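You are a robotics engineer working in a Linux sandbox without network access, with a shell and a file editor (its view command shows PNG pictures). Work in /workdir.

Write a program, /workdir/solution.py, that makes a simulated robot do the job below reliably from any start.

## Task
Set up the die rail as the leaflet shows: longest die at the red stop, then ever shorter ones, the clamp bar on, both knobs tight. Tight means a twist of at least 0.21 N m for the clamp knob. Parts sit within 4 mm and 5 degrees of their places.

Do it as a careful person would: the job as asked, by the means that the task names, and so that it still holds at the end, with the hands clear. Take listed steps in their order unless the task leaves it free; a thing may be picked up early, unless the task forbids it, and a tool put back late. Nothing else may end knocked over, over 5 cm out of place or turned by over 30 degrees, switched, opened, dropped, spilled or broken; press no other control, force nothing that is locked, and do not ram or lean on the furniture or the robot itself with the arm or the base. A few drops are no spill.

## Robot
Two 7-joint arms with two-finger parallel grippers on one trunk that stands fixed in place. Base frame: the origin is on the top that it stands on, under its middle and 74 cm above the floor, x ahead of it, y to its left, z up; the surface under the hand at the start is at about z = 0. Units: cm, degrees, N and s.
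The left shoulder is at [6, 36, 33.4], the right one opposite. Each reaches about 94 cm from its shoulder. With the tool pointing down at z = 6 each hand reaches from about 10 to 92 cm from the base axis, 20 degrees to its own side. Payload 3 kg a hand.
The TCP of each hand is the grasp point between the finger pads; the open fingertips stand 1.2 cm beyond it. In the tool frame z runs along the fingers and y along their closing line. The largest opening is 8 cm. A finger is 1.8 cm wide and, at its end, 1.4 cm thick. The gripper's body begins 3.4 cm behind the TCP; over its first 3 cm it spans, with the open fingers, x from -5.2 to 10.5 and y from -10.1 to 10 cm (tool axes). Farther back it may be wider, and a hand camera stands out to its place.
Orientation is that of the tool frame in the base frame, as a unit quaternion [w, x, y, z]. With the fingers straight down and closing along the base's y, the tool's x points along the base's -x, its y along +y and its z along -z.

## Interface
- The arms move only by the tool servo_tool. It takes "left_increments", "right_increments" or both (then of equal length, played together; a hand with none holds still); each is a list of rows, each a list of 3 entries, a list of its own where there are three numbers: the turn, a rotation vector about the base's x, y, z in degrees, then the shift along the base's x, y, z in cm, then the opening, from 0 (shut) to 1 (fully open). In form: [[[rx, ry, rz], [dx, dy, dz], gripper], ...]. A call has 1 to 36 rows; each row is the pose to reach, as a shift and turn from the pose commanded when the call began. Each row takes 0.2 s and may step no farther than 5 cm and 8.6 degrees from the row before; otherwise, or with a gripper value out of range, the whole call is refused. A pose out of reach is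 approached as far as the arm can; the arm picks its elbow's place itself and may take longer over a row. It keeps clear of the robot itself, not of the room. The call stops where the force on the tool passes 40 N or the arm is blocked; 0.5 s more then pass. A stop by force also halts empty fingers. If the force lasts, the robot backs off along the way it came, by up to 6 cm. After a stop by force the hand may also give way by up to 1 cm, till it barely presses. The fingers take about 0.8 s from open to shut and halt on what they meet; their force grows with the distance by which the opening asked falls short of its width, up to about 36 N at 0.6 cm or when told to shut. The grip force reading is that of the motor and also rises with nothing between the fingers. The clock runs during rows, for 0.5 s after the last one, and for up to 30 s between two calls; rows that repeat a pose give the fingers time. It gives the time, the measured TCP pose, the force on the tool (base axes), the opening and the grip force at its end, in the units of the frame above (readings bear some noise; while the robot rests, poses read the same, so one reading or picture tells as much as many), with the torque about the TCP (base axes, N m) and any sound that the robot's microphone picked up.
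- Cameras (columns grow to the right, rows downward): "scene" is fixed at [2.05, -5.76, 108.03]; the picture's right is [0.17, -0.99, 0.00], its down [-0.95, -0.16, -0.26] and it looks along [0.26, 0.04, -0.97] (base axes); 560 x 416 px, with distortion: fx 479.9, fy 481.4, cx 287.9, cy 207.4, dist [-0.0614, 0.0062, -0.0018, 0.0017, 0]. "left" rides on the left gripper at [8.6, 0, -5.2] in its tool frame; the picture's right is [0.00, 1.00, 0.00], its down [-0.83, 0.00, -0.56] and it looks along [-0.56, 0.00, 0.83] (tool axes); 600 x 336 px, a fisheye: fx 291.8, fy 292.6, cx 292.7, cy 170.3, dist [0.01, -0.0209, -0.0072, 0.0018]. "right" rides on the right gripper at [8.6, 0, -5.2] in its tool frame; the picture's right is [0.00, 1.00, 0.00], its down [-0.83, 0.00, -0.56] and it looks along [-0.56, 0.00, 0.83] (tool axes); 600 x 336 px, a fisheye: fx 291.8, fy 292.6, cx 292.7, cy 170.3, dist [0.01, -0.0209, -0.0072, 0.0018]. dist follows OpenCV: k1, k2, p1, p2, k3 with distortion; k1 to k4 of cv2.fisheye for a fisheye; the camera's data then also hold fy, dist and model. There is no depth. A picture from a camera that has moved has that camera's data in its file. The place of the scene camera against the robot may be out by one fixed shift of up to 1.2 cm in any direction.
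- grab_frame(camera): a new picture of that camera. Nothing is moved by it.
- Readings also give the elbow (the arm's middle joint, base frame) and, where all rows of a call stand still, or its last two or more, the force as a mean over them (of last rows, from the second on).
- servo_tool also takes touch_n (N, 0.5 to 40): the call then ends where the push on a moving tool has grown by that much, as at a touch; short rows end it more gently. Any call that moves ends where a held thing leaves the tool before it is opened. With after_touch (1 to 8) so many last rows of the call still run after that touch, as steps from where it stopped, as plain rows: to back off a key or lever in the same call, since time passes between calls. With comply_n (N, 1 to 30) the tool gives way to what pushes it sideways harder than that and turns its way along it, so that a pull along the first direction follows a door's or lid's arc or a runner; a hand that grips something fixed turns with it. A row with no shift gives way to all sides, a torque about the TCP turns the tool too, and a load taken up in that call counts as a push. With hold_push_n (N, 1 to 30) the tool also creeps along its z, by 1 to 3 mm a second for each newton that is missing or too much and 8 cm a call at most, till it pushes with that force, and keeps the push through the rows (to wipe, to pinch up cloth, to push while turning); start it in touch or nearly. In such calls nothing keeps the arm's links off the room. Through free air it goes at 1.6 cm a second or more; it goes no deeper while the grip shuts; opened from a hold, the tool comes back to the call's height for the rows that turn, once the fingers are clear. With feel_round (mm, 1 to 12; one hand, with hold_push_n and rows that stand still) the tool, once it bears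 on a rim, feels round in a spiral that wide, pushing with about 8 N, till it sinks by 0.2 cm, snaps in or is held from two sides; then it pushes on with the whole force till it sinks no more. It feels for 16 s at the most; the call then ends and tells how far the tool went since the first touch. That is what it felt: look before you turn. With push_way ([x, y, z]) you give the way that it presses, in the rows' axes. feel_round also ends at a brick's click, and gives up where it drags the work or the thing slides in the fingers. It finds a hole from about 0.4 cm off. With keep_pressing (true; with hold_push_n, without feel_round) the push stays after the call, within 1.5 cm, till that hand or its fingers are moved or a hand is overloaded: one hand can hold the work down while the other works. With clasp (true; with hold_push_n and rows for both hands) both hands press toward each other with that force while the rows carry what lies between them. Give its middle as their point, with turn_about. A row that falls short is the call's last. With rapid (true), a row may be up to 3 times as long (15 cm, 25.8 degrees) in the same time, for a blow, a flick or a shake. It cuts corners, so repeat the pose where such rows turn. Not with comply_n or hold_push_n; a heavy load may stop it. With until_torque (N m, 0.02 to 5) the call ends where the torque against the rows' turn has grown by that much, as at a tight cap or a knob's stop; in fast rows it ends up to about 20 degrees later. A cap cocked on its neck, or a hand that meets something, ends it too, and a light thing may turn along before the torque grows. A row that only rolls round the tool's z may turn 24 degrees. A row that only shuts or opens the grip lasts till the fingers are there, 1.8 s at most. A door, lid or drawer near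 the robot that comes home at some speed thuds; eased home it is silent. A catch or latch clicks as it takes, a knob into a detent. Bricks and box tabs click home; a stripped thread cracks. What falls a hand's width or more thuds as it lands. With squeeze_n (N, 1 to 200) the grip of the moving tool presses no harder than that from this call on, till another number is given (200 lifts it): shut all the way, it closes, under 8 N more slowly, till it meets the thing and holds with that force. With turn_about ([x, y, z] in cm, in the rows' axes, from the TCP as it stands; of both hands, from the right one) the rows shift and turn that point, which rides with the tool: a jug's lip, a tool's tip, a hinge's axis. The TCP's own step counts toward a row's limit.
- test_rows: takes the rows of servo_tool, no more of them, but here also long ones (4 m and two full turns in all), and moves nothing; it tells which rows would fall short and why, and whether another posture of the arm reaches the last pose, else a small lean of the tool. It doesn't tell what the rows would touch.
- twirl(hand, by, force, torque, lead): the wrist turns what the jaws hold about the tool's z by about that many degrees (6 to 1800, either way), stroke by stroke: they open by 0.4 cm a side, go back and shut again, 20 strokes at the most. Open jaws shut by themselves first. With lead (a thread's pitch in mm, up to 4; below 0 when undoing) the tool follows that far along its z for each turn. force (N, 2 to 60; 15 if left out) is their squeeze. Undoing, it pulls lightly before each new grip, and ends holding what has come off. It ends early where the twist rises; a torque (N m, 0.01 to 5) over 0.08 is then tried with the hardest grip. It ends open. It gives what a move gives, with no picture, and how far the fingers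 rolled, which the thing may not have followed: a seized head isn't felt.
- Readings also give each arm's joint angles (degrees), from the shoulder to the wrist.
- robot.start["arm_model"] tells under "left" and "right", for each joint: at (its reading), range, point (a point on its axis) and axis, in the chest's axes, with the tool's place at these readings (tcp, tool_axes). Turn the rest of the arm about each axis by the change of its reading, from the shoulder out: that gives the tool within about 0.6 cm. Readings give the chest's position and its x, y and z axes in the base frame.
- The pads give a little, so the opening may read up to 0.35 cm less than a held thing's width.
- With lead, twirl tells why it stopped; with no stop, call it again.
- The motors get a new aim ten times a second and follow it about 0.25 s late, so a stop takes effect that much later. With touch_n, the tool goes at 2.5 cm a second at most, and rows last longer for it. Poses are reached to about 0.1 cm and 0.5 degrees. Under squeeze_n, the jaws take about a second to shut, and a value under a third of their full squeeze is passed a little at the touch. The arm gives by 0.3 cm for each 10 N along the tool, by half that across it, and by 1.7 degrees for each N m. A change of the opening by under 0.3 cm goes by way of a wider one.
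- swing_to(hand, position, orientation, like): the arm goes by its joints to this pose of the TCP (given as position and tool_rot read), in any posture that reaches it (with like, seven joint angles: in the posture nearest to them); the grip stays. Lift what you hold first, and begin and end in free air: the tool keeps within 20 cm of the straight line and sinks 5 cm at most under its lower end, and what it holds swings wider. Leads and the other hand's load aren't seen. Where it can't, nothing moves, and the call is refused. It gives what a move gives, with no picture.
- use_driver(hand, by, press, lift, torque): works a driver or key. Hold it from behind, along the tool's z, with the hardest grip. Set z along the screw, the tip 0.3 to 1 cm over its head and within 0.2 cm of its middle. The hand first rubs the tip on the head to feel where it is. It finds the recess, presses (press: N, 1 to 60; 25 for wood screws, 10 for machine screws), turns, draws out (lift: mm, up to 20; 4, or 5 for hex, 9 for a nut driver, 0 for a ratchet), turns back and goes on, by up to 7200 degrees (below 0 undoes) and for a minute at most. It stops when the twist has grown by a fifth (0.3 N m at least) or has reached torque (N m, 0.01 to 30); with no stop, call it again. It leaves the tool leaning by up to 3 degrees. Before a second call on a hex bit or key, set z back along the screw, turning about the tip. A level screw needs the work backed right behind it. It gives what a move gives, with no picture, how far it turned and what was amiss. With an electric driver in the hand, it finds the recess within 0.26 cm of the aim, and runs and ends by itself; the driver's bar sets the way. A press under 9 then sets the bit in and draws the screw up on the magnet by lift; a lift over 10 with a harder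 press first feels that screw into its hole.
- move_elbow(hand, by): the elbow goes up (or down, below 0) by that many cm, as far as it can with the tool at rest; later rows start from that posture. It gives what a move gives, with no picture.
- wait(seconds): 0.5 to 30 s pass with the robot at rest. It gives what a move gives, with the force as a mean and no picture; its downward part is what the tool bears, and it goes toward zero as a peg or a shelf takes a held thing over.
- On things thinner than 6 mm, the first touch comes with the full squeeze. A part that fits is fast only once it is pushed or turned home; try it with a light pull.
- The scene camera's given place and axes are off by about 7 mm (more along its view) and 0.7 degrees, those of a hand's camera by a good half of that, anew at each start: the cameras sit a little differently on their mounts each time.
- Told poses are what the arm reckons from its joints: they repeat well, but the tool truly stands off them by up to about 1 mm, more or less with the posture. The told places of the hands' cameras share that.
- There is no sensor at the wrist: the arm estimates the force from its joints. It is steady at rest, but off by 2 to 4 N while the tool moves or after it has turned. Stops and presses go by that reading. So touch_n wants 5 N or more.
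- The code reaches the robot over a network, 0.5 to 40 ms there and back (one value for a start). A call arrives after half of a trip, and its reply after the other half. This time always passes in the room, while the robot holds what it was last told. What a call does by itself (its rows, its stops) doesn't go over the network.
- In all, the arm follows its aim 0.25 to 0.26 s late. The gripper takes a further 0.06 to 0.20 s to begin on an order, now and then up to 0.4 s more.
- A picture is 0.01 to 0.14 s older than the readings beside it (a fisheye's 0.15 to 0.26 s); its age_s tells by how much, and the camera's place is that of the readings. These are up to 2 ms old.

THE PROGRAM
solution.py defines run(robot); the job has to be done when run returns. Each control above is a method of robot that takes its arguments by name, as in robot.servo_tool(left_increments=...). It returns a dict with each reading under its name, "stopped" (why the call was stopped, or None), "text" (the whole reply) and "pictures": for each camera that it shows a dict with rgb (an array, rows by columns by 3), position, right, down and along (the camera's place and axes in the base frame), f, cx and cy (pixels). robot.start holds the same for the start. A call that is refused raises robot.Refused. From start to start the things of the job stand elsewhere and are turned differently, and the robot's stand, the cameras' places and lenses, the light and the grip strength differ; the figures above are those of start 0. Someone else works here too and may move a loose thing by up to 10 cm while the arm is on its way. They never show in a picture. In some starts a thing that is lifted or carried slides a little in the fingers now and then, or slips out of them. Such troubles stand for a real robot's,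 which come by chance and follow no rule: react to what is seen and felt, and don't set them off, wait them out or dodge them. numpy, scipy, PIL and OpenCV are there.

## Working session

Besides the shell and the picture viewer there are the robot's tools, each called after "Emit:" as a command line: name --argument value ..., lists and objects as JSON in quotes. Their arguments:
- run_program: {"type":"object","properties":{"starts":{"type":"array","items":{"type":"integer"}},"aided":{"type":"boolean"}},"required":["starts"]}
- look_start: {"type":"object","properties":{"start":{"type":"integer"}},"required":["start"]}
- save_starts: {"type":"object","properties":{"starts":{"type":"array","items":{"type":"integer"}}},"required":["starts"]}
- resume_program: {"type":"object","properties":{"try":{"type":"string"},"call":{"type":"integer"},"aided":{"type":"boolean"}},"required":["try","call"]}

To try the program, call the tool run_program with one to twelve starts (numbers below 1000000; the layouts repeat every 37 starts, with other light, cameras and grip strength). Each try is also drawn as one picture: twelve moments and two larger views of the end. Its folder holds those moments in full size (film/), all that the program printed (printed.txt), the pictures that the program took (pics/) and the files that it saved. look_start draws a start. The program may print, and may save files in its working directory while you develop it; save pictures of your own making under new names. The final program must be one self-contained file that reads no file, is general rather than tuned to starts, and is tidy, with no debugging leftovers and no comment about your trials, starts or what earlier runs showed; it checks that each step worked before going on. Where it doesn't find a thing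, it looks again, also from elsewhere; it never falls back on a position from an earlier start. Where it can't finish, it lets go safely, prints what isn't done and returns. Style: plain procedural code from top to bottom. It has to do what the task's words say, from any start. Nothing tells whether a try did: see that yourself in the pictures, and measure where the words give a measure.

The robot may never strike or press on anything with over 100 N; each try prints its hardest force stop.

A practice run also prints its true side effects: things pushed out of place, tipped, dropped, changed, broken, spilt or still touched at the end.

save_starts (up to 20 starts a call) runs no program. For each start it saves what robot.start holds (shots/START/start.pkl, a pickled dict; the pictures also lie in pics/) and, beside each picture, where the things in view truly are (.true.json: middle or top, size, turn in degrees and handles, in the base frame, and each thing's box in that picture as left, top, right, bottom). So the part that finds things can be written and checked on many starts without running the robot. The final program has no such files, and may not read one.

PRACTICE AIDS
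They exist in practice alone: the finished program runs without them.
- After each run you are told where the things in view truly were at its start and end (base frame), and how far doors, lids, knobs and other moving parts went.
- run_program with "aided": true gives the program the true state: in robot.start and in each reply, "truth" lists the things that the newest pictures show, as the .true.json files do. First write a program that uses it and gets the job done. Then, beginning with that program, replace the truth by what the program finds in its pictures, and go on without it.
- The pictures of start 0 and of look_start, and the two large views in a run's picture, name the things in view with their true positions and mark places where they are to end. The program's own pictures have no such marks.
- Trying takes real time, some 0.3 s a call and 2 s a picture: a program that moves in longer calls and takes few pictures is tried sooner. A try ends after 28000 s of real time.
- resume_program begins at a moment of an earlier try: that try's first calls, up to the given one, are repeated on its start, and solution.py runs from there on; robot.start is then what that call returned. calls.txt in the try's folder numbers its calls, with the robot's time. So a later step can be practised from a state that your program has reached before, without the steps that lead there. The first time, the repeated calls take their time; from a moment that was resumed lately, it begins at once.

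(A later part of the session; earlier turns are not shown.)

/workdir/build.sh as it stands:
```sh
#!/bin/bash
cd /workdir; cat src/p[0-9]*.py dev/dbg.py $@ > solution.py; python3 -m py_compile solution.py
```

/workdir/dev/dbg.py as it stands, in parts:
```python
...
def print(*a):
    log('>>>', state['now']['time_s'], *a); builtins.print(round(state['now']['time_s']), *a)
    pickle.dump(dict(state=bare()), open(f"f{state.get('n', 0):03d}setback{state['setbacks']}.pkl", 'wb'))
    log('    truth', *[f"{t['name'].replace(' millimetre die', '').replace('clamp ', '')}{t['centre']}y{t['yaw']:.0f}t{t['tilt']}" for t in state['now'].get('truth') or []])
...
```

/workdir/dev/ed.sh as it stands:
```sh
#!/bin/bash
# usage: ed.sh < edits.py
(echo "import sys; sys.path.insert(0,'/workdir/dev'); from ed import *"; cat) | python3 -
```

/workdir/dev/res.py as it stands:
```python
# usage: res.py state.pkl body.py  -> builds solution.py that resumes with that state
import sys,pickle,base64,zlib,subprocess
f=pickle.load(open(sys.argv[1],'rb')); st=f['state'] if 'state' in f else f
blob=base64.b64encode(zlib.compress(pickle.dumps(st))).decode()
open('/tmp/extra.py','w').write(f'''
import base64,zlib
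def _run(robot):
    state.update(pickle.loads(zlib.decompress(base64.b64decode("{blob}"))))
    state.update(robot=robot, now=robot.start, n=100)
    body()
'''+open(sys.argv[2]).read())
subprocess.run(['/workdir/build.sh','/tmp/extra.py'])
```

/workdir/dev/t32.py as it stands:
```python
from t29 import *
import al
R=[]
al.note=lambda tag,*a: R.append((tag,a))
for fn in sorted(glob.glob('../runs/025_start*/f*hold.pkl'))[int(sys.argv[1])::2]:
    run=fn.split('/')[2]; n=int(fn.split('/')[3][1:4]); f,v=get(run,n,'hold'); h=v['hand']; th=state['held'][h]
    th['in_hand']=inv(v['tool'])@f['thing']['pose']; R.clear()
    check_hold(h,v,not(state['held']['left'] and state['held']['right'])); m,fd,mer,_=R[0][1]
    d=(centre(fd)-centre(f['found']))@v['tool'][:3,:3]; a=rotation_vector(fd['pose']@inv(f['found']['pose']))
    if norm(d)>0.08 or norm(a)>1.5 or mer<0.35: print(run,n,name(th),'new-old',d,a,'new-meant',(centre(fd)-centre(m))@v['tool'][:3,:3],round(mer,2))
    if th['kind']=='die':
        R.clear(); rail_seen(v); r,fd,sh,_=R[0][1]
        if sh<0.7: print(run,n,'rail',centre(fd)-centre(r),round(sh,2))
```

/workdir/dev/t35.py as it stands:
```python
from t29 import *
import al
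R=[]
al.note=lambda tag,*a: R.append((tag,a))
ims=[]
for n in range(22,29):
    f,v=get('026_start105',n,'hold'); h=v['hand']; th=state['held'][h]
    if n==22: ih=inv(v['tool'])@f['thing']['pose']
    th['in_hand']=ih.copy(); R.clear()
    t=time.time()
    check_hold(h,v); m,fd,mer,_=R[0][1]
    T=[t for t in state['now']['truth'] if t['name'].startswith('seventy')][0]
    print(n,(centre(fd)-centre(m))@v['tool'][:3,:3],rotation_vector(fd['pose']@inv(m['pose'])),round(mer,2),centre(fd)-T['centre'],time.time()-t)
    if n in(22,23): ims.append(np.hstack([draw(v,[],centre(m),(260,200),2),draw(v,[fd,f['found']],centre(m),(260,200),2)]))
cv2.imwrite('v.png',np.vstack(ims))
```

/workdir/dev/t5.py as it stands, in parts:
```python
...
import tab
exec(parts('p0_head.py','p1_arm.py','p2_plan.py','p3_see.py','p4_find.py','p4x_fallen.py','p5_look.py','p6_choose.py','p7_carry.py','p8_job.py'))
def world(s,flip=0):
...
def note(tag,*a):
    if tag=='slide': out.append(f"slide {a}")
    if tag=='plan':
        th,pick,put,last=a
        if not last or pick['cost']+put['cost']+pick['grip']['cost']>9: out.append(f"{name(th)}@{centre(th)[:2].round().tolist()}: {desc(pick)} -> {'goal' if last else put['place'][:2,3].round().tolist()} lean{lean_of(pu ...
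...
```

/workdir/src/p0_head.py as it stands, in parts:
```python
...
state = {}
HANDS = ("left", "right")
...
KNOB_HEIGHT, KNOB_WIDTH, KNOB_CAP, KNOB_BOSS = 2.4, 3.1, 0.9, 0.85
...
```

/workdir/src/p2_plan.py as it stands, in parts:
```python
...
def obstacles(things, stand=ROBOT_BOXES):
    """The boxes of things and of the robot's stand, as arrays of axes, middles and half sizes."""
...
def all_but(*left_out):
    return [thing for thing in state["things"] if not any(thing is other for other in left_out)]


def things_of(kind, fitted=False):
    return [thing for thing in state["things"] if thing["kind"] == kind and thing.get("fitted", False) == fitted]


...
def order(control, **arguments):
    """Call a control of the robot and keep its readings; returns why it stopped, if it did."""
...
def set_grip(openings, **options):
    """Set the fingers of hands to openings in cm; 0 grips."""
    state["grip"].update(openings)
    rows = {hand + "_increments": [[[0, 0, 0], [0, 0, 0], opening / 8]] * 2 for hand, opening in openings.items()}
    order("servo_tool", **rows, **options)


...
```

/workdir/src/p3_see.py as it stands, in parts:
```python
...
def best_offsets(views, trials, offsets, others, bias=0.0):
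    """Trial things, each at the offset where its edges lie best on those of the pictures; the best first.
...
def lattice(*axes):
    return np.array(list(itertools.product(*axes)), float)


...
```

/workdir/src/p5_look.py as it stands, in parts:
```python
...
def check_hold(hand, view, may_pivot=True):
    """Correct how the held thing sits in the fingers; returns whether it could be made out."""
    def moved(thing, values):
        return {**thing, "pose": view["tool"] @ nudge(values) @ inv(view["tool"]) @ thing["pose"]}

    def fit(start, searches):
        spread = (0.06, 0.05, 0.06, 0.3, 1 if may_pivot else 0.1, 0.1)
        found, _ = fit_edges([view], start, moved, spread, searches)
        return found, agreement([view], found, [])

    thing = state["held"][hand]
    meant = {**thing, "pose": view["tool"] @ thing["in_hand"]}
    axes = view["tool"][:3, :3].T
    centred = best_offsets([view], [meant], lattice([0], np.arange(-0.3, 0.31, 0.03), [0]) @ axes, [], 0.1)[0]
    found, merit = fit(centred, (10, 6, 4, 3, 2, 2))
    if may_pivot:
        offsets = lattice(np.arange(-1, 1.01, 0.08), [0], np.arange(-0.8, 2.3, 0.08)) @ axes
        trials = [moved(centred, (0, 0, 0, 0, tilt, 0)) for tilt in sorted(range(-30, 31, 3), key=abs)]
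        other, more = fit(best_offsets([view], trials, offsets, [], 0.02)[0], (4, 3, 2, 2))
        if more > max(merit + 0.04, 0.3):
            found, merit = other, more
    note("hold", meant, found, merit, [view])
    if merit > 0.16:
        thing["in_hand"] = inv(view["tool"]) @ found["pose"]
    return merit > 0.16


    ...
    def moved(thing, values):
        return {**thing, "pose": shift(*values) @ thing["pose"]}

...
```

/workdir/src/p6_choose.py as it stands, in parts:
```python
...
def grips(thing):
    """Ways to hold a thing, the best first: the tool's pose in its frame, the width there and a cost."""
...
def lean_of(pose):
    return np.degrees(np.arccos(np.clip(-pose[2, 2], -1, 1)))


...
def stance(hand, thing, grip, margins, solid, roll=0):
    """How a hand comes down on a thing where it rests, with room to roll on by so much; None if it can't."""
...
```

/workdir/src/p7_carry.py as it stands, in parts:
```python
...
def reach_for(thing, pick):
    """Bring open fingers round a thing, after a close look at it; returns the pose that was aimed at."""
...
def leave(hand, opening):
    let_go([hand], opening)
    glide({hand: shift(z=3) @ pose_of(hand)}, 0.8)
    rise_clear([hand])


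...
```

View /workdir/dev/v.png

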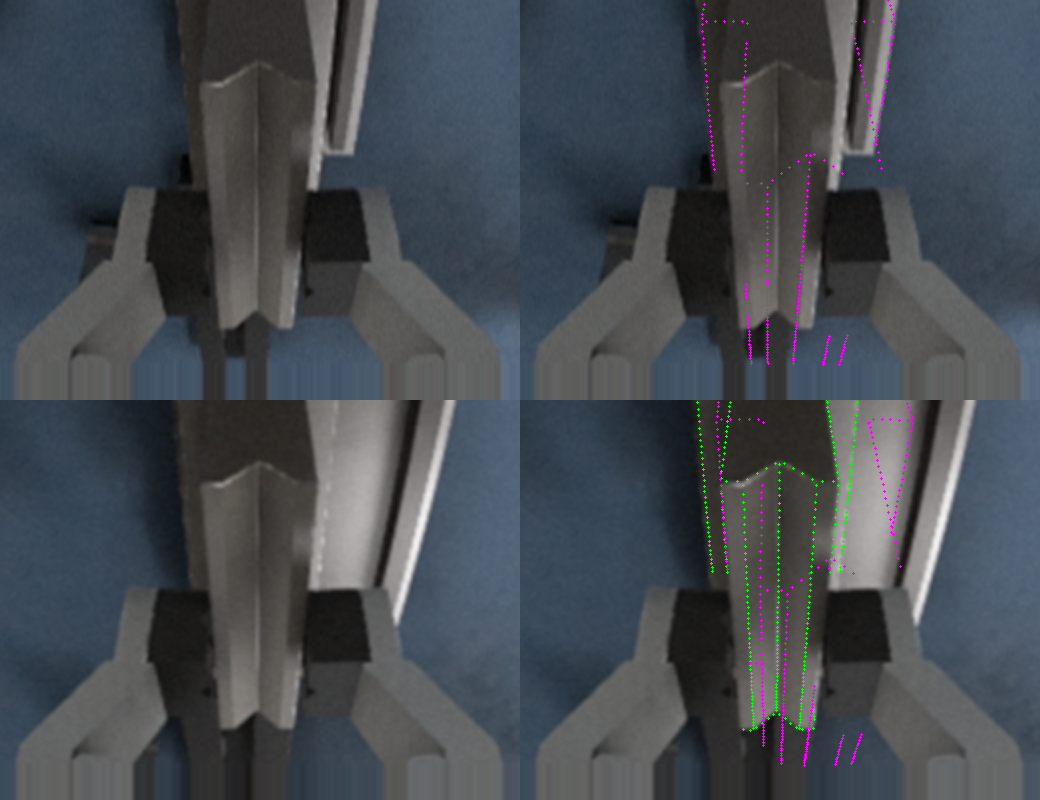

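```bash
cd /workdir/dev && export OMP_NUM_THREADS=1 OPENBLAS_NUM_THREADS=1 && ./ed.sh <<'E'
cut('p5_look.py', "    if may_pivot:\n        offsets", '    note("hold"', '''    offsets = lattice(np.arange(-1, 1.01, 0.08), [0], np.arange(-0.8, 2.3, 0.08)) @ axes
    for start in (centred, meant) if may_pivot else ():
        trials = [moved(start, (0, 0, 0, 0, tilt, 0)) for tilt in sorted(range(-30, 31, 3), key=abs)]
        other, more = fit(best_offsets([view], trials, offsets, [], 0.02)[0], (4, 3, 2, 2))
        if more > max(merit + 0.04, 0.3):
            found, merit = other, more
''')
E
python3 t35.py; sed -i "s#../runs/025_start\*#../runs/02[56]_start*#" t32.py; (python3 t32.py 0 > a.txt &  python3 t32.py 1 > b.txt; wait); cat a.txt b.txt | cut -c1-200
```

```text
22 [-0.1  -0.06  1.81] [ 0.58 -0.15  0.14] 0.71 [ 0.09  0.03 -0.16] 0.6384701728820801
23 [-0.01 -0.05  1.69] [ 0.75 -0.16  0.08] 0.6 [ 0.12 -0.04 -0.07] 0.6325440406799316
24 [ 0.04 -0.09  1.7 ] [-1.03 -1.18  0.06] 0.69 [ 0.08  0.   -0.01] 0.6531262397766113
25 [ 0.1  -0.12  1.72] [-0.95 -1.31  0.01] 0.66 [0.14 0.   0.03] 0.6215593814849854
26 [ 0.17 -0.04  1.75] [-3.48 -0.54  0.1 ] 0.7 [ 0.09  0.05 -0.08] 0.6110813617706299
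27 [ 0.13 -0.08  1.77] [-3.56 -0.52  0.14] 0.65 [ 0.11  0.06 -0.1 ] 0.6204566955566406
28 [ 0.22 -0.04  1.68] [-4.14  0.24  0.17] 0.71 [ 0.06 -0.02  0.06] 0.6114358901977539
025_start37 24 rail [0. 0. 0.] 0.0
025_start37 61 rail [0. 0. 0.] 0.0
025_start37 64 rail [0. 0. 0.] 0.0
025_start37 90 bar new-old [-0.03  0.07  0.02] [-0.    0.01 -0.01] new-meant [-0.05  0.18  0.  ] 0.85
025_start39 24 rail [0. 0. 0.] 0.0
025_start39 92 rail [0. 0. 0.] 0.0
025_start42 37 25 mm die new-old [ 0.  0. -0.] [ 0.  0. -0.] new-meant [-0.03 -0.02  0.04] 0.34
025_start42 41 20 mm die new-old [-1.   -0.01 -0.03] [12.4   0.13  0.  ] new-meant [0.   0.01 0.02] 0.2
025_start42 61 15 mm die new-old [-0.  0. -0.] [-0. -0. -0.] new-meant [0.   0.01 0.  ] 0.33
025_start44 20 70 mm die new-old [ 0.61 -0.23 -1.56] [ 0.94 -0.33  0.25] new-meant [ 0.03 -0.19 -0.  ] 0.77
025_start44 86 bar new-old [-0.03 -0.04  0.  ] [1.86 0.07 0.06] new-meant [-0.   -0.17 -0.02] 0.97
025_start71 59 rail [0. 0. 0.] 0.0
026_start105 23 70 mm die new-old [-0. -0.  0.] [-0.  0. -0.] new-meant [ 0.11  0.25 -0.02] 0.21
026_start105 25 70 mm die new-old [ 0.42 -0.16 -0.92] [-10.57   0.22   0.11] new-meant [ 0.5   0.01 -0.94] 0.46
026_start105 27 70 mm die new-old [ 0.32 -0.32 -0.78] [-7.42  0.36  0.12] new-meant [ 0.33  0.02 -0.87] 0.46
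026_start105 60 rail [0. 0. 0.] 0.0
026_start82 50 rail [-0.11  0.05  0.  ] 0.68
026_start92 37 25 mm die new-old [-0.  0.  0.] [-0. -0. -0.] new-meant [0.05 0.02 0.03] 0.34
026_start93 51 rail [0. 0. 0.] 0.0
025_start37 55 25 mm die new-old [0.01 0.25 0.03] [ 0.02 -0.02  0.03] new-meant [ 0.01  0.21 -0.04] 0.61
025_start37 55 rail [0. 0. 0.] 0.0
025_start37 63 20 mm die new-old [ 0.    0.29 -0.  ] [ 0.15 -0.09 -0.02] new-meant [-0.02  0.26 -0.04] 0.69
025_start39 58 rail [0. 0. 0.] 0.0
025_start39 94 rail [0. 0. 0.] 0.0
025_start42 32 30 mm die new-old [ 0.17  0.01 -0.15] [ 0.7  -0.03  0.01] new-meant [-0.09  0.06 -0.1 ] 0.53
025_start42 40 20 mm die new-old [-0.1   0.01  0.08] [-0.21  0.02 -0.01] new-meant [-0.12  0.01  0.08] 0.38
025_start42 42 rail [0. 0. 0.] 0.0
025_start42 67 bar new-old [-0.02  0.04  0.1 ] [-1.33  0.03 -0.23] new-meant [-0.01  0.08  0.04] 0.96
025_start44 45 15 mm die new-old [-0.  0.  0.] [-0.01  0.01  0.  ] new-meant [-0.01  0.03 -0.02] 0.32
025_start44 68 rail [0. 0. 0.] 0.0
025_start50 36 rail [0. 0. 0.] 0.0
025_start50 55 25 mm die new-old [ 0.18  0.02 -0.09] [ 0.38 -0.07 -0.  ] new-meant [ 0.15  0.04 -0.07] 0.42
025_start50 76 knob new-old [ 0.02 -0.08 -0.01] [ 0.11 -0.26  0.  ] new-meant [ 0.05 -0.31  0.02] 0.88
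025_start71 20 rail [0. 0. 0.] 0.0
026_start105 22 70 mm die new-old [-0.18 -0.32  1.82] [1.6  0.59 0.17] new-meant [-0.1  -0.06  1.81] 0.71
026_start105 24 70 mm die new-old [ 0. -0. -0.] [-0.  0.  0.] new-meant [ 0.04 -0.16  0.03] 0.26
026_start105 26 70 mm die new-old [ 0. -0. -0.] [-0.  0. -0.] new-meant [ 0.04 -0.16  0.  ] 0.2
026_start105 28 70 mm die new-old [-0.  0.  0.] [-0. -0. -0.] new-meant [ 0.07  0.01 -0.08] 0.19
026_start82 44 rail [0. 0. 0.] 0.0
026_start82 51 rail [-0.13 -0.03  0.  ] 0.55
026_start84 32 rail [0. 0. 0.] 0.0
026_start93 53 25 mm die new-old [-0.15 -0.01  0.13] [-0.49  0.06 -0.02] new-meant [-0.14  0.02  0.21] 0.56
026_start93 61 rail [0. 0. 0.] 0.0
```

```bash
cd /workdir && ./build.sh
```

```text
(no output)
```

Emit:
run_program --starts '[78,80,85,86,88,90,98,110]' --aided true

```text
start 78: the program ran to its end; ended at 1044 s after 472 calls; force stops 0; side effects: none; picture: runs/027_start78/film.png
truly, at the start (base frame, cm): seventy millimetre die middle [17.5, 24.4, 2.6], turned 44.0 degrees; fifty millimetre die middle [42.2, -37.0, 2.6], turned -161.0 degrees; forty millimetre die middle [28.9, 28.0, 2.6], turned -151.0 degrees; thirty millimetre die middle [26.0, -30.1, 2.6], turned -124.0 degrees; twenty five millimetre die middle [49.7, -15.7, 2.6], turned -10.0 degrees; twenty millimetre die middle [32.0, 50.8, 2.6], turned 142.0 degrees; fifteen millimetre die middle [20.8, -29.5, 2.6], turned 94.0 degrees; clamp bar middle [14.2, -6.4, 0.5], turned -91.0 degrees; clamp knob middle [40.7, 17.0, 1.2], turned -94.0 degrees; clamp knob middle [47.3, 3.3, 1.2], turned -131.0 degrees; die leaflet middle [64.7, 1.5, 13.3], turned -87.0 degrees; die holder middle [35.0, 33.5, 1.1], turned -90.0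 degrees; die holder middle [35.0, -33.5, 1.1], turned -90.0 degrees
truly, at the end (base frame, cm): seventy millimetre die middle [34.0, 9.1, 4.4], turned -90.0 degrees; fifty millimetre die middle [34.0, 3.1, 4.4], turned -90.0 degrees; forty millimetre die middle [34.0, -1.4, 4.4], turned -90.0 degrees; thirty millimetre die middle [34.0, -4.9, 4.4], turned 90.0 degrees; twenty five millimetre die middle [34.0, -7.6, 4.4], turned -90.0 degrees; twenty millimetre die middle [34.0, -9.9, 4.4], turned 90.0 degrees; fifteen millimetre die middle [34.0, -11.7, 4.4], turned -90.0 degrees; clamp bar middle [31.5, 0.0, 4.3], turned -90.0 degrees; clamp knob middle [31.6, 16.5, 6.0], turned 137.0 degrees; clamp knob middle [31.6, -16.5, 6.0], turned 12.0 degrees
1044 The die rail is set up.

start 80: the program ran to its end; ended at 1229 s after 574 calls; force stops 0; side effects: none; picture: runs/027_start80/film.png
truly, at the start (base frame, cm): seventy millimetre die middle [22.7, 41.6, 2.6], turned 145.0 degrees; fifty millimetre die middle [39.6, -18.2, 3.6], turned -97.0 degrees; forty millimetre die middle [34.0, 28.7, 2.6], turned -145.0 degrees; thirty millimetre die middle [44.3, -38.3, 2.6], turned -109.0 degrees; twenty five millimetre die middle [26.4, -19.4, 2.6], turned 1.0 degrees; twenty millimetre die middle [53.1, 44.8, 1.0], turned 101.0 degrees; fifteen millimetre die middle [22.0, -29.2, 2.6], turned 104.0 degrees; clamp bar middle [13.1, 0.4, 0.5], turned 96.0 degrees; clamp knob middle [41.7, -2.4, 1.2], turned -108.0 degrees; clamp knob middle [50.4, -19.8, 1.2], turned -117.0 degrees; die holder middle [44.5, 31.7, 1.1], turned -94.0 degrees; die leaflet middle [62.5, 9.5, 13.3], turned -86.0 degrees; die holder middle [39.3, -20.7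, 1.1], turned -97.0 degrees
truly, at the end (base frame, cm): seventy millimetre die middle [34.0, 14.1, 4.4], turned -90.0 degrees; fifty millimetre die middle [34.0, 8.1, 4.4], turned -90.0 degrees; forty millimetre die middle [34.0, 3.6, 4.4], turned -90.0 degrees; thirty millimetre die middle [34.0, 0.1, 4.4], turned -90.0 degrees; twenty five millimetre die middle [34.0, -2.6, 4.4], turned 90.0 degrees; twenty millimetre die middle [34.0, -4.9, 4.4], turned 90.0 degrees; fifteen millimetre die middle [34.0, -6.6, 4.4], turned -90.0 degrees; clamp bar middle [31.6, 5.0, 4.3], turned 90.0 degrees; clamp knob middle [31.6, 21.5, 6.0], turned -70.0 degrees; clamp knob middle [31.6, -11.5, 6.0], turned -67.0 degrees
147 Trying again: the fingers missed the 70 mm die.
1229 The die rail is set up.

start 85: the program ran to its end; ended at 1315 s after 633 calls; force stops 0; side effects: none; picture: runs/027_start85/film.png
truly, at the start (base frame, cm): seventy millimetre die middle [19.6, 20.8, 2.6], turned -158.0 degrees; fifty millimetre die middle [26.8, -34.3, 2.6], turned -146.0 degrees; forty millimetre die middle [42.1, 23.3, 2.6], turned 118.0 degrees; thirty millimetre die middle [17.8, -49.7, 2.6], turned 55.0 degrees; twenty five millimetre die middle [54.5, -25.2, 2.6], turned 154.0 degrees; twenty millimetre die middle [22.6, 39.4, 2.6], turned 32.0 degrees; fifteen millimetre die middle [44.7, -36.8, 2.6], turned -25.0 degrees; clamp bar middle [22.4, -8.1, 0.5], turned -93.0 degrees; clamp knob middle [48.0, 14.0, 1.2], turned 54.0 degrees; clamp knob middle [48.6, 0.8, 1.2], turned 160.0 degrees; die leaflet middle [65.4, 9.4, 13.3], turned -96.0 degrees; die holder middle [35.0, -33.5, 1.1], turned -90.0 degrees; die holder middle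 [35.0, 33.5, 1.1], turned -90.0 degrees
truly, at the end (base frame, cm): seventy millimetre die middle [34.0, 9.1, 4.4], turned -90.0 degrees; fifty millimetre die middle [34.0, 3.1, 4.4], turned 90.0 degrees; forty millimetre die middle [34.0, -1.4, 4.4], turned 90.0 degrees; thirty millimetre die middle [34.0, -4.9, 4.4], turned 90.0 degrees; twenty five millimetre die middle [34.0, -7.6, 4.4], turned -90.0 degrees; twenty millimetre die middle [34.0, -9.9, 4.4], turned -90.0 degrees; fifteen millimetre die middle [34.0, -11.7, 4.4], turned 90.0 degrees; clamp bar middle [31.6, 0.0, 4.3], turned -90.0 degrees; clamp knob middle [31.6, 16.5, 6.0], turned -139.0 degrees; clamp knob middle [31.6, -16.5, 6.0], turned 121.0 degrees
315 Trying again: the 30 mm die has slipped.
435 Trying again: the right arm was stopped on its way: stopped (right hand): the held thing left the tool; the commanded pose is now the measured one.
1315 The die rail is set up.

start 86: the program ran to its end; ended at 1008 s after 452 calls; force stops 0; side effects: none; picture: runs/027_start86/film.png
truly, at the start (base frame, cm): seventy millimetre die middle [22.9, 31.5, 2.6], turned 73.0 degrees; fifty millimetre die middle [35.0, -31.0, 3.6], turned -90.0 degrees; forty millimetre die middle [18.5, 19.8, 2.6], turned 131.0 degrees; thirty millimetre die middle [29.0, -30.4, 2.6], turned -60.0 degrees; twenty five millimetre die middle [23.8, -23.2, 2.6], turned -155.0 degrees; twenty millimetre die middle [42.7, 28.4, 2.6], turned 48.0 degrees; fifteen millimetre die middle [47.1, -32.1, 2.6], turned 46.0 degrees; clamp bar middle [13.5, -7.0, 0.5], turned -85.0 degrees; clamp knob middle [42.0, 0.1, 1.2], turned -120.0 degrees; clamp knob middle [41.6, -8.3, 1.2], turned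 -107.0 degrees; die holder middle [35.0, -33.5, 1.1], turned -90.0 degrees; die leaflet middle [66.1, 1.1, 13.3], turned -97.0 degrees; die holder middle [35.0, 33.5, 1.1], turned -90.0 degrees
truly, at the end (base frame, cm): seventy millimetre die middle [34.0, 9.1, 4.4], turned 90.0 degrees; fifty millimetre die middle [34.0, 3.1, 4.4], turned -90.0 degrees; forty millimetre die middle [34.0, -1.4, 4.4], turned -90.0 degrees; thirty millimetre die middle [34.0, -4.9, 4.4], turned 90.0 degrees; twenty five millimetre die middle [34.0, -7.6, 4.4], turned -90.0 degrees; twenty millimetre die middle [34.0, -9.9, 4.4], turned 90.0 degrees; fifteen millimetre die middle [34.0, -11.6, 4.4], turned -90.0 degrees; clamp bar middle [31.6, 0.0, 4.3], turned -90.0 degrees; clamp knob middle [31.6, 16.5, 6.0], turned -65.0 degrees; clamp knob middle [31.6, -16.5, 6.0], turned 31.0 degrees
1008 The die rail is set up.

start 88: the program ran to its end; ended at 1360 s after 660 calls; force stops 0; side effects: none; picture: runs/027_start88/film.png
truly, at the start (base frame, cm): seventy millimetre die middle [43.9, 41.6, 2.6], turned -141.0 degrees; fifty millimetre die middle [55.6, -17.2, 2.6], turned -148.0 degrees; forty millimetre die middle [25.5, 32.1, 2.6], turned 167.0 degrees; thirty millimetre die middle [25.2, -34.0, 2.6], turned -80.0 degrees; twenty five millimetre die middle [17.1, -18.2, 2.6], turned 86.0 degrees; twenty millimetre die middle [35.2, 64.5, 1.0], turned -114.0 degrees; fifteen millimetre die middle [22.6, -25.8, 2.6], turned -115.0 degrees; clamp bar middle [21.5, 6.6, 0.5], turned -78.0 degrees; clamp knob middle [41.4, 11.7, 1.2], turned -106.0 degrees; clamp knob middle [47.7, 1.2, 1.2], turned -17.0 degrees; die leaflet middle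 [66.3, 9.8, 13.3], turned -86.0 degrees; die holder middle [34.7, 48.0, 1.1], turned -94.0 degrees; die holder middle [35.0, -23.5, 1.1], turned -90.0 degrees
truly, at the end (base frame, cm): seventy millimetre die middle [34.0, 19.1, 4.4], turned 90.0 degrees; fifty millimetre die middle [34.0, 13.1, 4.4], turned 90.0 degrees; forty millimetre die middle [34.0, 8.6, 4.4], turned -90.0 degrees; thirty millimetre die middle [34.0, 5.1, 4.4], turned -90.0 degrees; twenty five millimetre die middle [34.0, 2.4, 4.4], turned -90.0 degrees; twenty millimetre die middle [34.0, 0.1, 4.4], turned 90.0 degrees; fifteen millimetre die middle [34.0, -1.7, 4.4], turned 90.0 degrees; clamp bar middle [31.6, 10.0, 4.3], turned -90.0 degrees; clamp knob middle [31.6, 26.5, 6.0], turned -71.0 degrees; clamp knob middle [31.6, -6.5, 6.0], turned -149.0 degrees
193 Trying again: the fingers missed the 50 mm die.
448 Trying again: the 30 mm die has slipped.
1360 The die rail is set up.

start 90: the program ran to its end; ended at 1013 s after 437 calls; force stops 0; side effects: none; picture: runs/027_start90/film.png
truly, at the start (base frame, cm): seventy millimetre die middle [21.9, 20.3, 2.6], turned 157.0 degrees; fifty millimetre die middle [35.0, -31.0, 3.6], turned -90.0 degrees; forty millimetre die middle [24.8, 27.6, 2.6], turned 151.0 degrees; thirty millimetre die middle [42.7, -46.0, 2.6], turned 80.0 degrees; twenty five millimetre die middle [22.5, -30.2, 2.6], turned -159.0 degrees; twenty millimetre die middle [28.8, 44.5, 2.6], turned -136.0 degrees; fifteen millimetre die middle [27.6, -27.4, 2.6], turned -129.0 degrees; clamp bar middle [15.3, -3.9, 0.5], turned 77.0 degrees; clamp knob middle [44.4, 10.0, 1.2], turned 133.0 degrees; clamp knob middle [45.4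, 3.3, 1.2], turned -95.0 degrees; die leaflet middle [62.2, -6.9, 13.3], turned -86.0 degrees; die holder middle [35.0, 33.5, 1.1], turned -90.0 degrees; die holder middle [35.0, -33.5, 1.1], turned -90.0 degrees
truly, at the end (base frame, cm): seventy millimetre die middle [34.0, 9.1, 4.4], turned 90.0 degrees; fifty millimetre die middle [34.0, 3.1, 4.4], turned -90.0 degrees; forty millimetre die middle [34.0, -1.4, 4.4], turned -90.0 degrees; thirty millimetre die middle [34.0, -4.9, 4.4], turned -90.0 degrees; twenty five millimetre die middle [34.0, -7.6, 4.4], turned 90.0 degrees; twenty millimetre die middle [34.0, -9.9, 4.4], turned 90.0 degrees; fifteen millimetre die middle [34.0, -11.6, 4.4], turned -90.0 degrees; clamp bar middle [31.5, 0.0, 4.3], turned 90.0 degrees; clamp knob middle [31.6, 16.5, 6.0], turned -152.0 degrees; clamp knob middle [31.6, -16.5, 6.0], turned 104.0 degrees
1013 The die rail is set up.

start 98: the program ran to its end; ended at 1037 s after 456 calls; force stops 0; side effects: none; picture: runs/027_start98/film.png
truly, at the start (base frame, cm): seventy millimetre die middle [23.8, 32.8, 2.6], turned 10.0 degrees; fifty millimetre die middle [48.1, -36.5, 3.6], turned -128.0 degrees; forty millimetre die middle [42.8, 21.1, 2.6], turned 79.0 degrees; thirty millimetre die middle [22.3, -45.7, 2.6], turned -171.0 degrees; twenty five millimetre die middle [27.4, -31.8, 2.6], turned 5.0 degrees; twenty millimetre die middle [45.8, 35.3, 2.6], turned -7.0 degrees; fifteen millimetre die middle [29.4, -36.8, 2.6], turned 50.0 degrees; clamp bar middle [18.5, 2.1, 0.5], turned -113.0 degrees; clamp knob middle [46.3, 4.4, 1.2], turned 35.0 degrees; clamp knob middle [42.4, -7.4, 1.2], turned 91.0 degrees; die holder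 middle [46.5, -38.5, 1.1], turned -128.0 degrees; die leaflet middle [63.5, 0.9, 13.3], turned -86.0 degrees; die holder middle [35.0, 28.5, 1.1], turned -90.0 degrees
truly, at the end (base frame, cm): seventy millimetre die middle [34.0, 4.1, 4.4], turned 90.0 degrees; fifty millimetre die middle [34.0, -1.9, 4.4], turned -90.0 degrees; forty millimetre die middle [34.0, -6.4, 4.4], turned 90.0 degrees; thirty millimetre die middle [34.0, -9.9, 4.4], turned -90.0 degrees; twenty five millimetre die middle [34.0, -12.6, 4.4], turned 90.0 degrees; twenty millimetre die middle [34.0, -14.9, 4.4], turned -90.0 degrees; fifteen millimetre die middle [34.0, -16.6, 4.4], turned 90.0 degrees; clamp bar middle [31.6, -5.0, 4.3], turned -90.0 degrees; clamp knob middle [31.6, 11.5, 6.0], turned 123.0 degrees; clamp knob middle [31.6, -21.5, 6.0], turned -130.0 degrees
1037 The die rail is set up.

start 110: the program ran to its end; ended at 1803 s after 947 calls; force stops 0; side effects: none; picture: runs/027_start110/film.png
truly, at the start (base frame, cm): seventy millimetre die middle [42.7, 31.2, 3.6], turned -62.0 degrees; fifty millimetre die middle [17.0, -39.7, 2.6], turned 87.0 degrees; forty millimetre die middle [19.7, 16.2, 2.6], turned 85.0 degrees; thirty millimetre die middle [53.7, -42.1, 2.6], turned 88.0 degrees; twenty five millimetre die middle [44.2, -23.1, 2.6], turned 98.0 degrees; twenty millimetre die middle [30.1, 34.6, 2.6], turned -61.0 degrees; fifteen millimetre die middle [52.0, -34.4, 2.6], turned 113.0 degrees; clamp bar middle [20.5, -7.8, 0.5], turned 89.0 degrees; clamp knob middle [41.5, 8.5, 1.2], turned -124.0 degrees; clamp knob middle [45.3, -5.6, 1.2], turned 10.0 degrees; die holder middle [43.1, 30.3, 1.1], turned -62.0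 degrees; die leaflet middle [62.1, -9.2, 13.3], turned -86.0 degrees
truly, at the end (base frame, cm): seventy millimetre die middle [34.0, 4.1, 4.4], turned -90.0 degrees; fifty millimetre die middle [34.0, -1.9, 4.4], turned -90.0 degrees; forty millimetre die middle [34.0, -6.4, 4.4], turned 90.0 degrees; thirty millimetre die middle [34.0, -9.9, 4.4], turned -90.0 degrees; twenty five millimetre die middle [34.0, -12.6, 4.4], turned 90.0 degrees; twenty millimetre die middle [34.0, -14.9, 4.4], turned -90.0 degrees; fifteen millimetre die middle [34.0, -16.7, 4.4], turned 90.0 degrees; clamp bar middle [31.5, -5.0, 4.3], turned -90.0 degrees; clamp knob middle [31.6, 11.5, 6.0], turned -80.0 degrees; clamp knob middle [31.6, -21.5, 6.0], turned -43.0 degrees
157 Trying again: the right arm was stopped on its way: stopped (right hand): the held thing left the tool; the commanded pose is now the measured one.
332 Trying again: the 70 mm die has slipped.
698 Trying again: the 25 mm die has slipped.
856 Trying again: the 25 mm die has slipped.
1341 Trying again: the fingers missed the knob.
1803 The die rail is set up.
```

```bash
cd /workdir && for r in 027_start110 027_start85 027_start88; do echo == $r; grep -n '>>>' $r/log.txt runs/$r/log.txt 2>/dev/null | grep -i 'slip\|left the tool' | cut -d: -f2 | while read n; do sed -n "1,${n}p" runs/$r/log.txt | grep '^PLAN' | tail -1; sed -n "$((n-5)),$((n))p" runs/$r/log.txt | cut -c1-200 | sed 's/ J\[[^]]*\]//'; done; done
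```

```text
== 027_start110
PLAN 70 mm die right w 1.6 open 4.2 at [-0.   0.   4.2] lean 0 0 costs 0.1 0.1 goal
   . servo_tool 150.7  r [42.65, 31.13, 5.17] F[0.0, 0.1, -0.4] M[0.02, 0.02, -0.02] w1.59 
   . servo_tool 152.0  r [42.66, 31.12, 6.66] F[-1.7, -1.0, -5.8] M[0.12, -0.2, -0.04] w1.59 
   . servo_tool 153.5  r [42.62, 31.13, 15.21] F[-1.5, -0.1, -6.3] M[0.02, -0.23, 0.05] w1.59 
   . swing_to 155.3  r [40.37, 19.85, 16.67] F[-0.8, 0.9, -6.3] M[-0.17, -0.12, -0.04] w1.59 
   . swing_to 157.3  r [33.96, 4.05, 15.25] F[-1.5, 0.8, -0.7] M[0.02, -0.22, -0.12] w0.0 stopped (right hand): the held thing left the tool; the comm heard: thud
>>> 157.3 Trying again: the right arm was stopped on its way: stopped (right hand): the held thing left the tool; the commanded pose is now the measured one.
PLAN 70 mm die left w 1.6 open 4.2 at [-0.   0.   4.8] lean 0 0 costs 0.1 0.4 goal
   . servo_tool 324.1  l [56.98, 32.93, 11.36] F[1.3, -1.6, 4.1] M[0.61, -0.22, 0.01] w4.21 
   . servo_tool 327.6 {'touch_n': 9} l [57.05, 32.9, 4.73] F[0.1, -0.1, 0.6] M[0.08, 0.16, 0.08] w4.21 
   . servo_tool 329.0  l [57.03, 32.92, 4.74] F[-0.6, 0.3, 0.3] M[0.18, 0.09, -0.03] w1.59 
   . servo_tool 330.3  l [57.05, 32.87, 6.26] F[-0.4, -0.6, -4.4] M[-0.01, 0.14, -0.18] w1.59 
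   . servo_tool 331.8  l [57.05, 32.89, 15.75] F[0.2, 0.3, 0.1] M[-0.02, 0.03, -0.1] w0.0 
>>> 331.8 Trying again: the 70 mm die has slipped.
PLAN 25 mm die left w 1.6 open 4.2 at [-0.6  0.   4.2] lean 0 0 costs 0.7 0.7 goal
   . servo_tool 690.3  l [44.14, -22.53, 10.74] F[-0.8, 0.8, -0.4] M[0.12, -0.14, -0.05] w4.19 
   . servo_tool 693.8 {'touch_n': 9} l [44.28, -22.6, 4.23] F[1.1, 1.9, 1.6] M[-0.34, 0.21, 0.13] w4.19 
   . servo_tool 695.1  l [44.28, -22.6, 4.24] F[0.6, 1.8, 1.6] M[-0.4, 0.13, 0.16] w1.59 
   . servo_tool 696.5  l [44.2, -22.54, 5.68] F[1.9, 1.9, -2.1] M[-0.19, -0.02, 0.13] w1.59 
   . servo_tool 698.0  l [44.25, -22.57, 15.27] F[0.6, 1.1, 0.0] M[-0.3, 0.06, 0.13] w0.0  heard: thud
>>> 698.0 Trying again: the 25 mm die has slipped.
PLAN 25 mm die right w 2.5 open 5.1 at [-0.  -0.8  4.6] lean 32 70 costs 3.1 1.3 [ 9. 15.]
   . servo_tool 847.5  r [22.87, 22.12, 8.23] F[1.3, 0.3, 0.5] M[-0.13, 0.69, 0.63] w5.08 
   . servo_tool 851.0 {'touch_n': 9} r [22.86, 22.1, 1.62] F[0.1, 1.6, -1.2] M[-0.15, -0.05, -0.08] w5.08 
   . servo_tool 852.4  r [22.87, 22.09, 1.63] F[0.4, 1.1, -1.4] M[-0.18, 0.02, -0.05] w2.48 
   . servo_tool 853.7  r [22.84, 22.1, 3.14] F[1.3, -0.1, -2.9] M[-0.14, 0.08, -0.28] w2.48 
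   . servo_tool 855.5  r [22.82, 22.09, 12.67] F[1.2, -0.6, -1.0] M[-0.12, 0.04, -0.13] w0.0 stopped in row 5 (right hand): the held thing left the tool;
>>> 855.5 Trying again: the 25 mm die has slipped.
== 027_start85
PLAN 30 mm die right w 1.6 open 4.2 at [-0.4  0.   4.2] lean 20 20 costs 0.2 0.2 goal
   . servo_tool 307.4  r [44.84, -57.38, 10.65] F[-0.1, -2.3, 0.6] M[0.38, 0.2, -0.02] w4.19 
   . servo_tool 310.8 {'touch_n': 9} r [44.83, -57.44, 4.16] F[1.8, -0.3, -2.3] M[-0.16, 0.4, -0.13] w4.19 
   . servo_tool 312.1  r [44.83, -57.45, 4.15] F[1.8, -0.3, -1.8] M[-0.21, 0.37, -0.11] w1.59 
   . servo_tool 313.4  r [44.81, -57.48, 5.73] F[0.4, -0.2, -4.3] M[0.09, -0.04, -0.12] w1.59 
   . servo_tool 315.3  r [44.81, -57.44, 15.09] F[0.7, -0.2, -3.4] M[-0.16, 0.12, -0.08] w0.0 stopped in row 5 (right hand): the held thing left the tool;
>>> 315.3 Trying again: the 30 mm die has slipped.
PLAN 30 mm die right w 1.6 open 4.2 at [-0.7  0.   4.1] lean 50 40 costs 1.7 0.2 [ 48. -54.]
   . servo_tool 427.9 {'touch_n': 9} r [42.78, -61.78, 2.23] F[-0.2, 2.3, -0.4] M[-0.04, 0.16, -0.15] w4.24 
   . servo_tool 429.2  r [42.79, -61.78, 2.24] F[-0.3, 1.2, 0.8] M[-0.09, 0.13, -0.1] w1.59 
   . servo_tool 430.5  r [42.71, -61.82, 3.75] F[0.4, 0.8, -1.8] M[-0.18, 0.41, 0.03] w1.59 
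   . servo_tool 432.0  r [42.75, -61.81, 13.29] F[-1.7, 1.8, -2.0] M[-0.11, -0.13, -0.34] w1.59 
   . swing_to 434.7  r [44.48, -56.92, 13.19] F[0.4, -0.5, 0.1] M[0.23, 0.39, -0.18] w0.0 stopped (right hand): the held thing left the tool; the comm heard: thud
>>> 434.7 Trying again: the right arm was stopped on its way: stopped (right hand): the held thing left the tool; the commanded pose is now the measured one.
== 027_start88
PLAN 30 mm die right w 1.6 open 4.2 at [0.4 0.  4.2] lean 20 20 costs 0.1 0.5 goal
   . servo_tool 440.2  r [50.73, -33.36, 10.66] F[-0.4, 2.2, 4.8] M[-0.37, -0.09, -0.25] w4.2 
   . servo_tool 443.6 {'touch_n': 9} r [50.71, -33.48, 4.23] F[0.6, -0.2, 0.2] M[-0.07, -0.14, -0.13] w4.2 
   . servo_tool 444.9  r [50.71, -33.48, 4.24] F[0.9, -0.1, 0.9] M[-0.05, -0.12, -0.14] w1.6 
   . servo_tool 446.2  r [50.68, -33.48, 5.78] F[1.6, -0.6, 0.6] M[-0.1, -0.01, -0.28] w1.57 
   . servo_tool 448.1  r [50.67, -33.38, 15.18] F[2.0, -0.8, -2.1] M[-0.16, 0.12, -0.27] w0.0 stopped in row 5 (right hand): the held thing left the tool;
>>> 448.1 Trying again: the 30 mm die has slipped.
```

```bash
cd /workdir && grep -h 'twirl' runs/027_start78/log.txt runs/027_start90/log.txt | sed 's/ J\[[^]]*\]//' | cut -c1-330; grep -l -i 'crack' runs/*/log.txt; tail -5 runs/027_start78/calls.txt | cut -c1-200; ls runs/027_start78 | tail -12; cat runs/027_start78/log.txt | tail -22 | sed 's/ J\[[^]]*\]//' | cut -c1-200
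```

```text
   . twirl 749.1 {'by': 1000, 'force': 15, 'torque': 0.3, 'lead': 1.25} l [31.52, -16.41, 7.13] F[0.2, -1.8, -0.2] M[0.26, 0.03, 0.1] w4.54 None fingers rolled: 1000.0
   . twirl 820.5 {'by': 1000, 'force': 15, 'torque': 0.3, 'lead': 1.25} l [31.57, -16.46, 6.93] F[-0.7, -1.0, -0.3] M[0.02, -0.07, 0.12] w4.57 the twist at the wrist rose to the torque asked for fingers rolled: 906.0
   . twirl 833.0 {'by': 120, 'force': 40, 'torque': 0.45, 'lead': 1.25} l [31.59, -16.5, 6.92] F[-0.5, -1.2, -1.9] M[0.11, 0.0, 0.05] w4.63 the twist at the wrist rose to the torque asked for fingers rolled: 1.0
   . twirl 844.9 {'by': 120, 'force': 40, 'torque': 0.3, 'lead': 1.25} l [31.6, -16.51, 6.91] F[0.8, 0.1, 0.4] M[0.01, 0.09, -0.08] w4.54 the twist at the wrist rose to the torque asked for fingers rolled: 0.0
   . twirl 929.4 {'by': 1000, 'force': 15, 'torque': 0.3, 'lead': 1.25} r [31.62, 16.51, 6.98] F[-1.0, -0.5, 3.0] M[0.25, -0.33, -0.29] w4.82 None fingers rolled: 1000.0
   . twirl 1003.5 {'by': 1000, 'force': 15, 'torque': 0.3, 'lead': 1.25} r [31.69, 16.5, 6.76] F[-2.0, -0.1, 1.8] M[0.21, -0.45, -0.18] w4.79 the twist at the wrist rose to the torque asked for fingers rolled: 925.0
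   . twirl 1020.5 {'by': 120, 'force': 40, 'torque': 0.45, 'lead': 1.25} r [31.79, 16.48, 6.79] F[0.0, -1.0, 2.5] M[0.24, -0.15, -0.33] w4.55 None fingers rolled: 120.0
   . twirl 1033.0 {'by': 120, 'force': 40, 'torque': 0.3, 'lead': 1.25} r [31.8, 16.44, 6.78] F[-1.1, -0.2, 1.0] M[0.18, -0.29, -0.22] w4.73 the twist at the wrist rose to the torque asked for fingers rolled: 11.0
   . twirl 698.5 {'by': 1000, 'force': 15, 'torque': 0.3, 'lead': 1.25} l [31.59, -16.43, 7.24] F[2.7, -0.5, -2.2] M[0.12, 0.36, 0.06] w4.54 None fingers rolled: 1000.0
   . twirl 771.1 {'by': 1000, 'force': 15, 'torque': 0.3, 'lead': 1.25} l [31.65, -16.48, 6.93] F[1.5, 0.0, -1.3] M[0.05, 0.09, 0.01] w4.61 the twist at the wrist rose to the torque asked for fingers rolled: 905.0
   . twirl 786.2 {'by': 120, 'force': 40, 'torque': 0.45, 'lead': 1.25} l [31.66, -16.47, 6.91] F[3.0, -0.6, -2.5] M[0.18, 0.28, 0.11] w4.64 the twist at the wrist rose to the torque asked for fingers rolled: 44.0
   . twirl 808.2 {'by': 120, 'force': 40, 'torque': 0.3, 'lead': 1.25} l [31.73, -16.53, 6.97] F[3.4, 0.4, -0.5] M[-0.15, 0.34, -0.02] w4.54 the twist at the wrist rose to the torque asked for fingers rolled: 25.0
   . twirl 892.7 {'by': 1000, 'force': 15, 'torque': 0.3, 'lead': 1.25} r [31.58, 16.48, 7.1] F[1.8, -2.5, 0.5] M[0.42, 0.21, 0.41] w4.54 None fingers rolled: 1000.0
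   . twirl 966.5 {'by': 1000, 'force': 15, 'torque': 0.3, 'lead': 1.25} r [31.61, 16.49, 6.88] F[2.0, -2.6, -0.8] M[0.42, 0.13, 0.15] w4.61 the twist at the wrist rose to the torque asked for fingers rolled: 926.0
   . twirl 989.0 {'by': 120, 'force': 40, 'torque': 0.45, 'lead': 1.25} r [31.63, 16.49, 6.87] F[0.5, -3.9, 0.4] M[0.49, -0.06, 0.37] w4.61 the twist at the wrist rose to the torque asked for fingers rolled: 63.0
   . twirl 1001.2 {'by': 120, 'force': 40, 'torque': 0.3, 'lead': 1.25} r [31.57, 16.48, 6.85] F[1.0, -2.0, -0.1] M[0.35, -0.02, 0.33] w4.54 the twist at the wrist rose to the torque asked for fingers rolled: 0.0
468 1037.6 s wait
469 1037.6 s grab_frame
470 1039.4 s wait
471 1042.2 s swing_to
472 1044.1 s swing_to
s060.pkl
s061.pkl
s062.pkl
s063.pkl
s064.pkl
s065.pkl
s066.pkl
s067.pkl
s068.pkl
s069.pkl
s070.pkl
solution.py
   . swing_to 854.8  l [42.57, 45.81, 61.66] F[0.9, -3.9, -3.4] M[0.6, 0.06, 0.32] w4.23 
   . servo_tool 855.7  r [42.65, -45.76, 61.57] F[0.0, 0.5, -0.7] M[0.08, 0.02, -0.22] w4.21 
   . swing_to 858.0  r [56.82, -14.82, 38.83] F[-1.1, -2.2, -0.6] M[0.1, -0.13, 0.12] w4.21 
   . swing_to 859.5  r [31.49, 16.49, 12.99] F[1.0, -1.5, -2.4] M[0.01, 0.26, 0.17] w4.21 
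locate s69 knob moved [ 0.03 -0.09  0.  ] [ 0.  0. -0.] merit 0.94 at [31.61 16.4   6.65] -120.1 | err [ 0.01 -0.1  -0.05] -97.0 0
   . servo_tool 861.5  r [31.59, 16.35, 13.08] F[0.6, -0.4, -2.6] M[-0.12, 0.18, 0.13] w4.21 
   . servo_tool 864.6 {'touch_n': 9} r [31.59, 16.43, 7.43] F[0.3, -1.2, 1.4] M[0.17, -0.11, 0.04] w4.21 
   . twirl 929.4 {'by': 1000, 'force': 15, 'torque': 0.3, 'lead': 1.25} r [31.62, 16.51, 6.98] F[-1.0, -0.5, 3.0] M[0.25, -0.33, -0.29] w4.82 None fingers rolled: 1000.0
   . twirl 1003.5 {'by': 1000, 'force': 15, 'torque': 0.3, 'lead': 1.25} r [31.69, 16.5, 6.76] F[-2.0, -0.1, 1.8] M[0.21, -0.45, -0.18] w4.79 the twist at the wrist rose to the torque asked for finger
   . twirl 1020.5 {'by': 120, 'force': 40, 'torque': 0.45, 'lead': 1.25} r [31.79, 16.48, 6.79] F[0.0, -1.0, 2.5] M[0.24, -0.15, -0.33] w4.55 None fingers rolled: 120.0
   . twirl 1033.0 {'by': 120, 'force': 40, 'torque': 0.3, 'lead': 1.25} r [31.8, 16.44, 6.78] F[-1.1, -0.2, 1.0] M[0.18, -0.29, -0.22] w4.73 the twist at the wrist rose to the torque asked for fingers
   . servo_tool 1034.2  r [31.8, 16.44, 6.78] F[-1.5, -1.1, 1.4] M[0.28, -0.34, -0.23] w4.23 
   . servo_tool 1035.7  r [31.78, 16.39, 9.77] F[-2.9, 2.9, 2.7] M[-0.13, -0.5, -0.32] w4.23 
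   . servo_tool 1036.6  r [31.83, 16.43, 12.23] F[-0.8, -0.6, 1.5] M[0.33, -0.31, -0.39] w4.23 
rail s70 rail moved [-0.03 -0.04  0.  ] [0. 0. 0.] merit 0.96 at [32.82 -0.05  2.8 ] -0.1
seated s70 knob moved [ 0.01  0.01 -0.01] [ 0.  0. -0.] merit 0.87 at [31.55 16.46  5.99] -0.1 | err [-0.05 -0.04 -0.01] 137.0 0
   . wait 1039.4 {'seconds': 1} 
   . swing_to 1042.2  r [55.97, -12.21, 39.07] F[-2.6, -0.4, 3.4] M[0.32, -0.5, -0.2] w4.23 
   . swing_to 1044.1  r [42.53, -45.72, 61.61] F[0.2, 1.1, 2.6] M[-0.08, -0.15, -0.12] w4.23 
>>> 1044.1 The die rail is set up.
    truth seventy[34.0, 9.1, 4.4]y-90t0 fifty[34.0, 3.1, 4.4]y-90t0 forty[34.0, -1.4, 4.4]y-90t0 thirty[34.0, -4.9, 4.4]y90t0 twenty five[34.0, -7.6, 4.4]y-90t0 twenty[34.0, -9.9, 4.4]y90t0 fifteen[34
real 1265 cpu 73 robot 1044.1
```

```bash
cd /workdir && ls runs/027_start78/*setback* runs/027_start90/*setback*; tail -2 runs/027_start90/calls.txt; cat > dev/e9.py <<'E'
def yaws():
    order("grab_frame", camera="scene")
    return [(t['centre'][1], t['centre'][2], t['yaw']) for t in state['now']['truth'] if 'knob' in t['name']]
def body():
    for knob in things_of("knob", True)[::-1]:
        ways = [grip for grip in grips(knob) if lean_of(grip["pose"]) < 1]
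        solid = obstacles(all_but(knob))
        picks = [pick for grip in ways for hand in HANDS if (pick := stance(hand, knob, grip, (1.2,), solid, 120))]
        pick = min(picks, key=lambda pick: pick["cost"])
        hand = pick["hand"]
        reach_for(knob, pick)
        set_grip({hand: 0}, squeeze_n=200)
        order("wait", seconds=1); m0 = state['now'][hand + '_moment'][2]
        builtins.print(hand, 'gripped', yaws(), m0, state['now'][hand + '_finger_force'])
        for i in range(10):
            order("servo_tool", **{hand + "_increments": [[[0, 0, -1.0], [0, 0, 0], 0]] * 3})
            order("wait", seconds=1); m = state['now'][hand + '_moment'][2]
            builtins.print(i, round(m - m0, 2), yaws())
            if abs(m - m0) > 0.42: break
        leave(hand, KNOB_WIDTH + 1.1)
E
cd dev && python3 res.py $(ls ../runs/027_start78/*setback*) e9.py
```

```text
runs/027_start78/f070setback0.pkl
runs/027_start90/f067setback0.pkl
436 1010.5 s swing_to
437 1013.1 s swing_to
```

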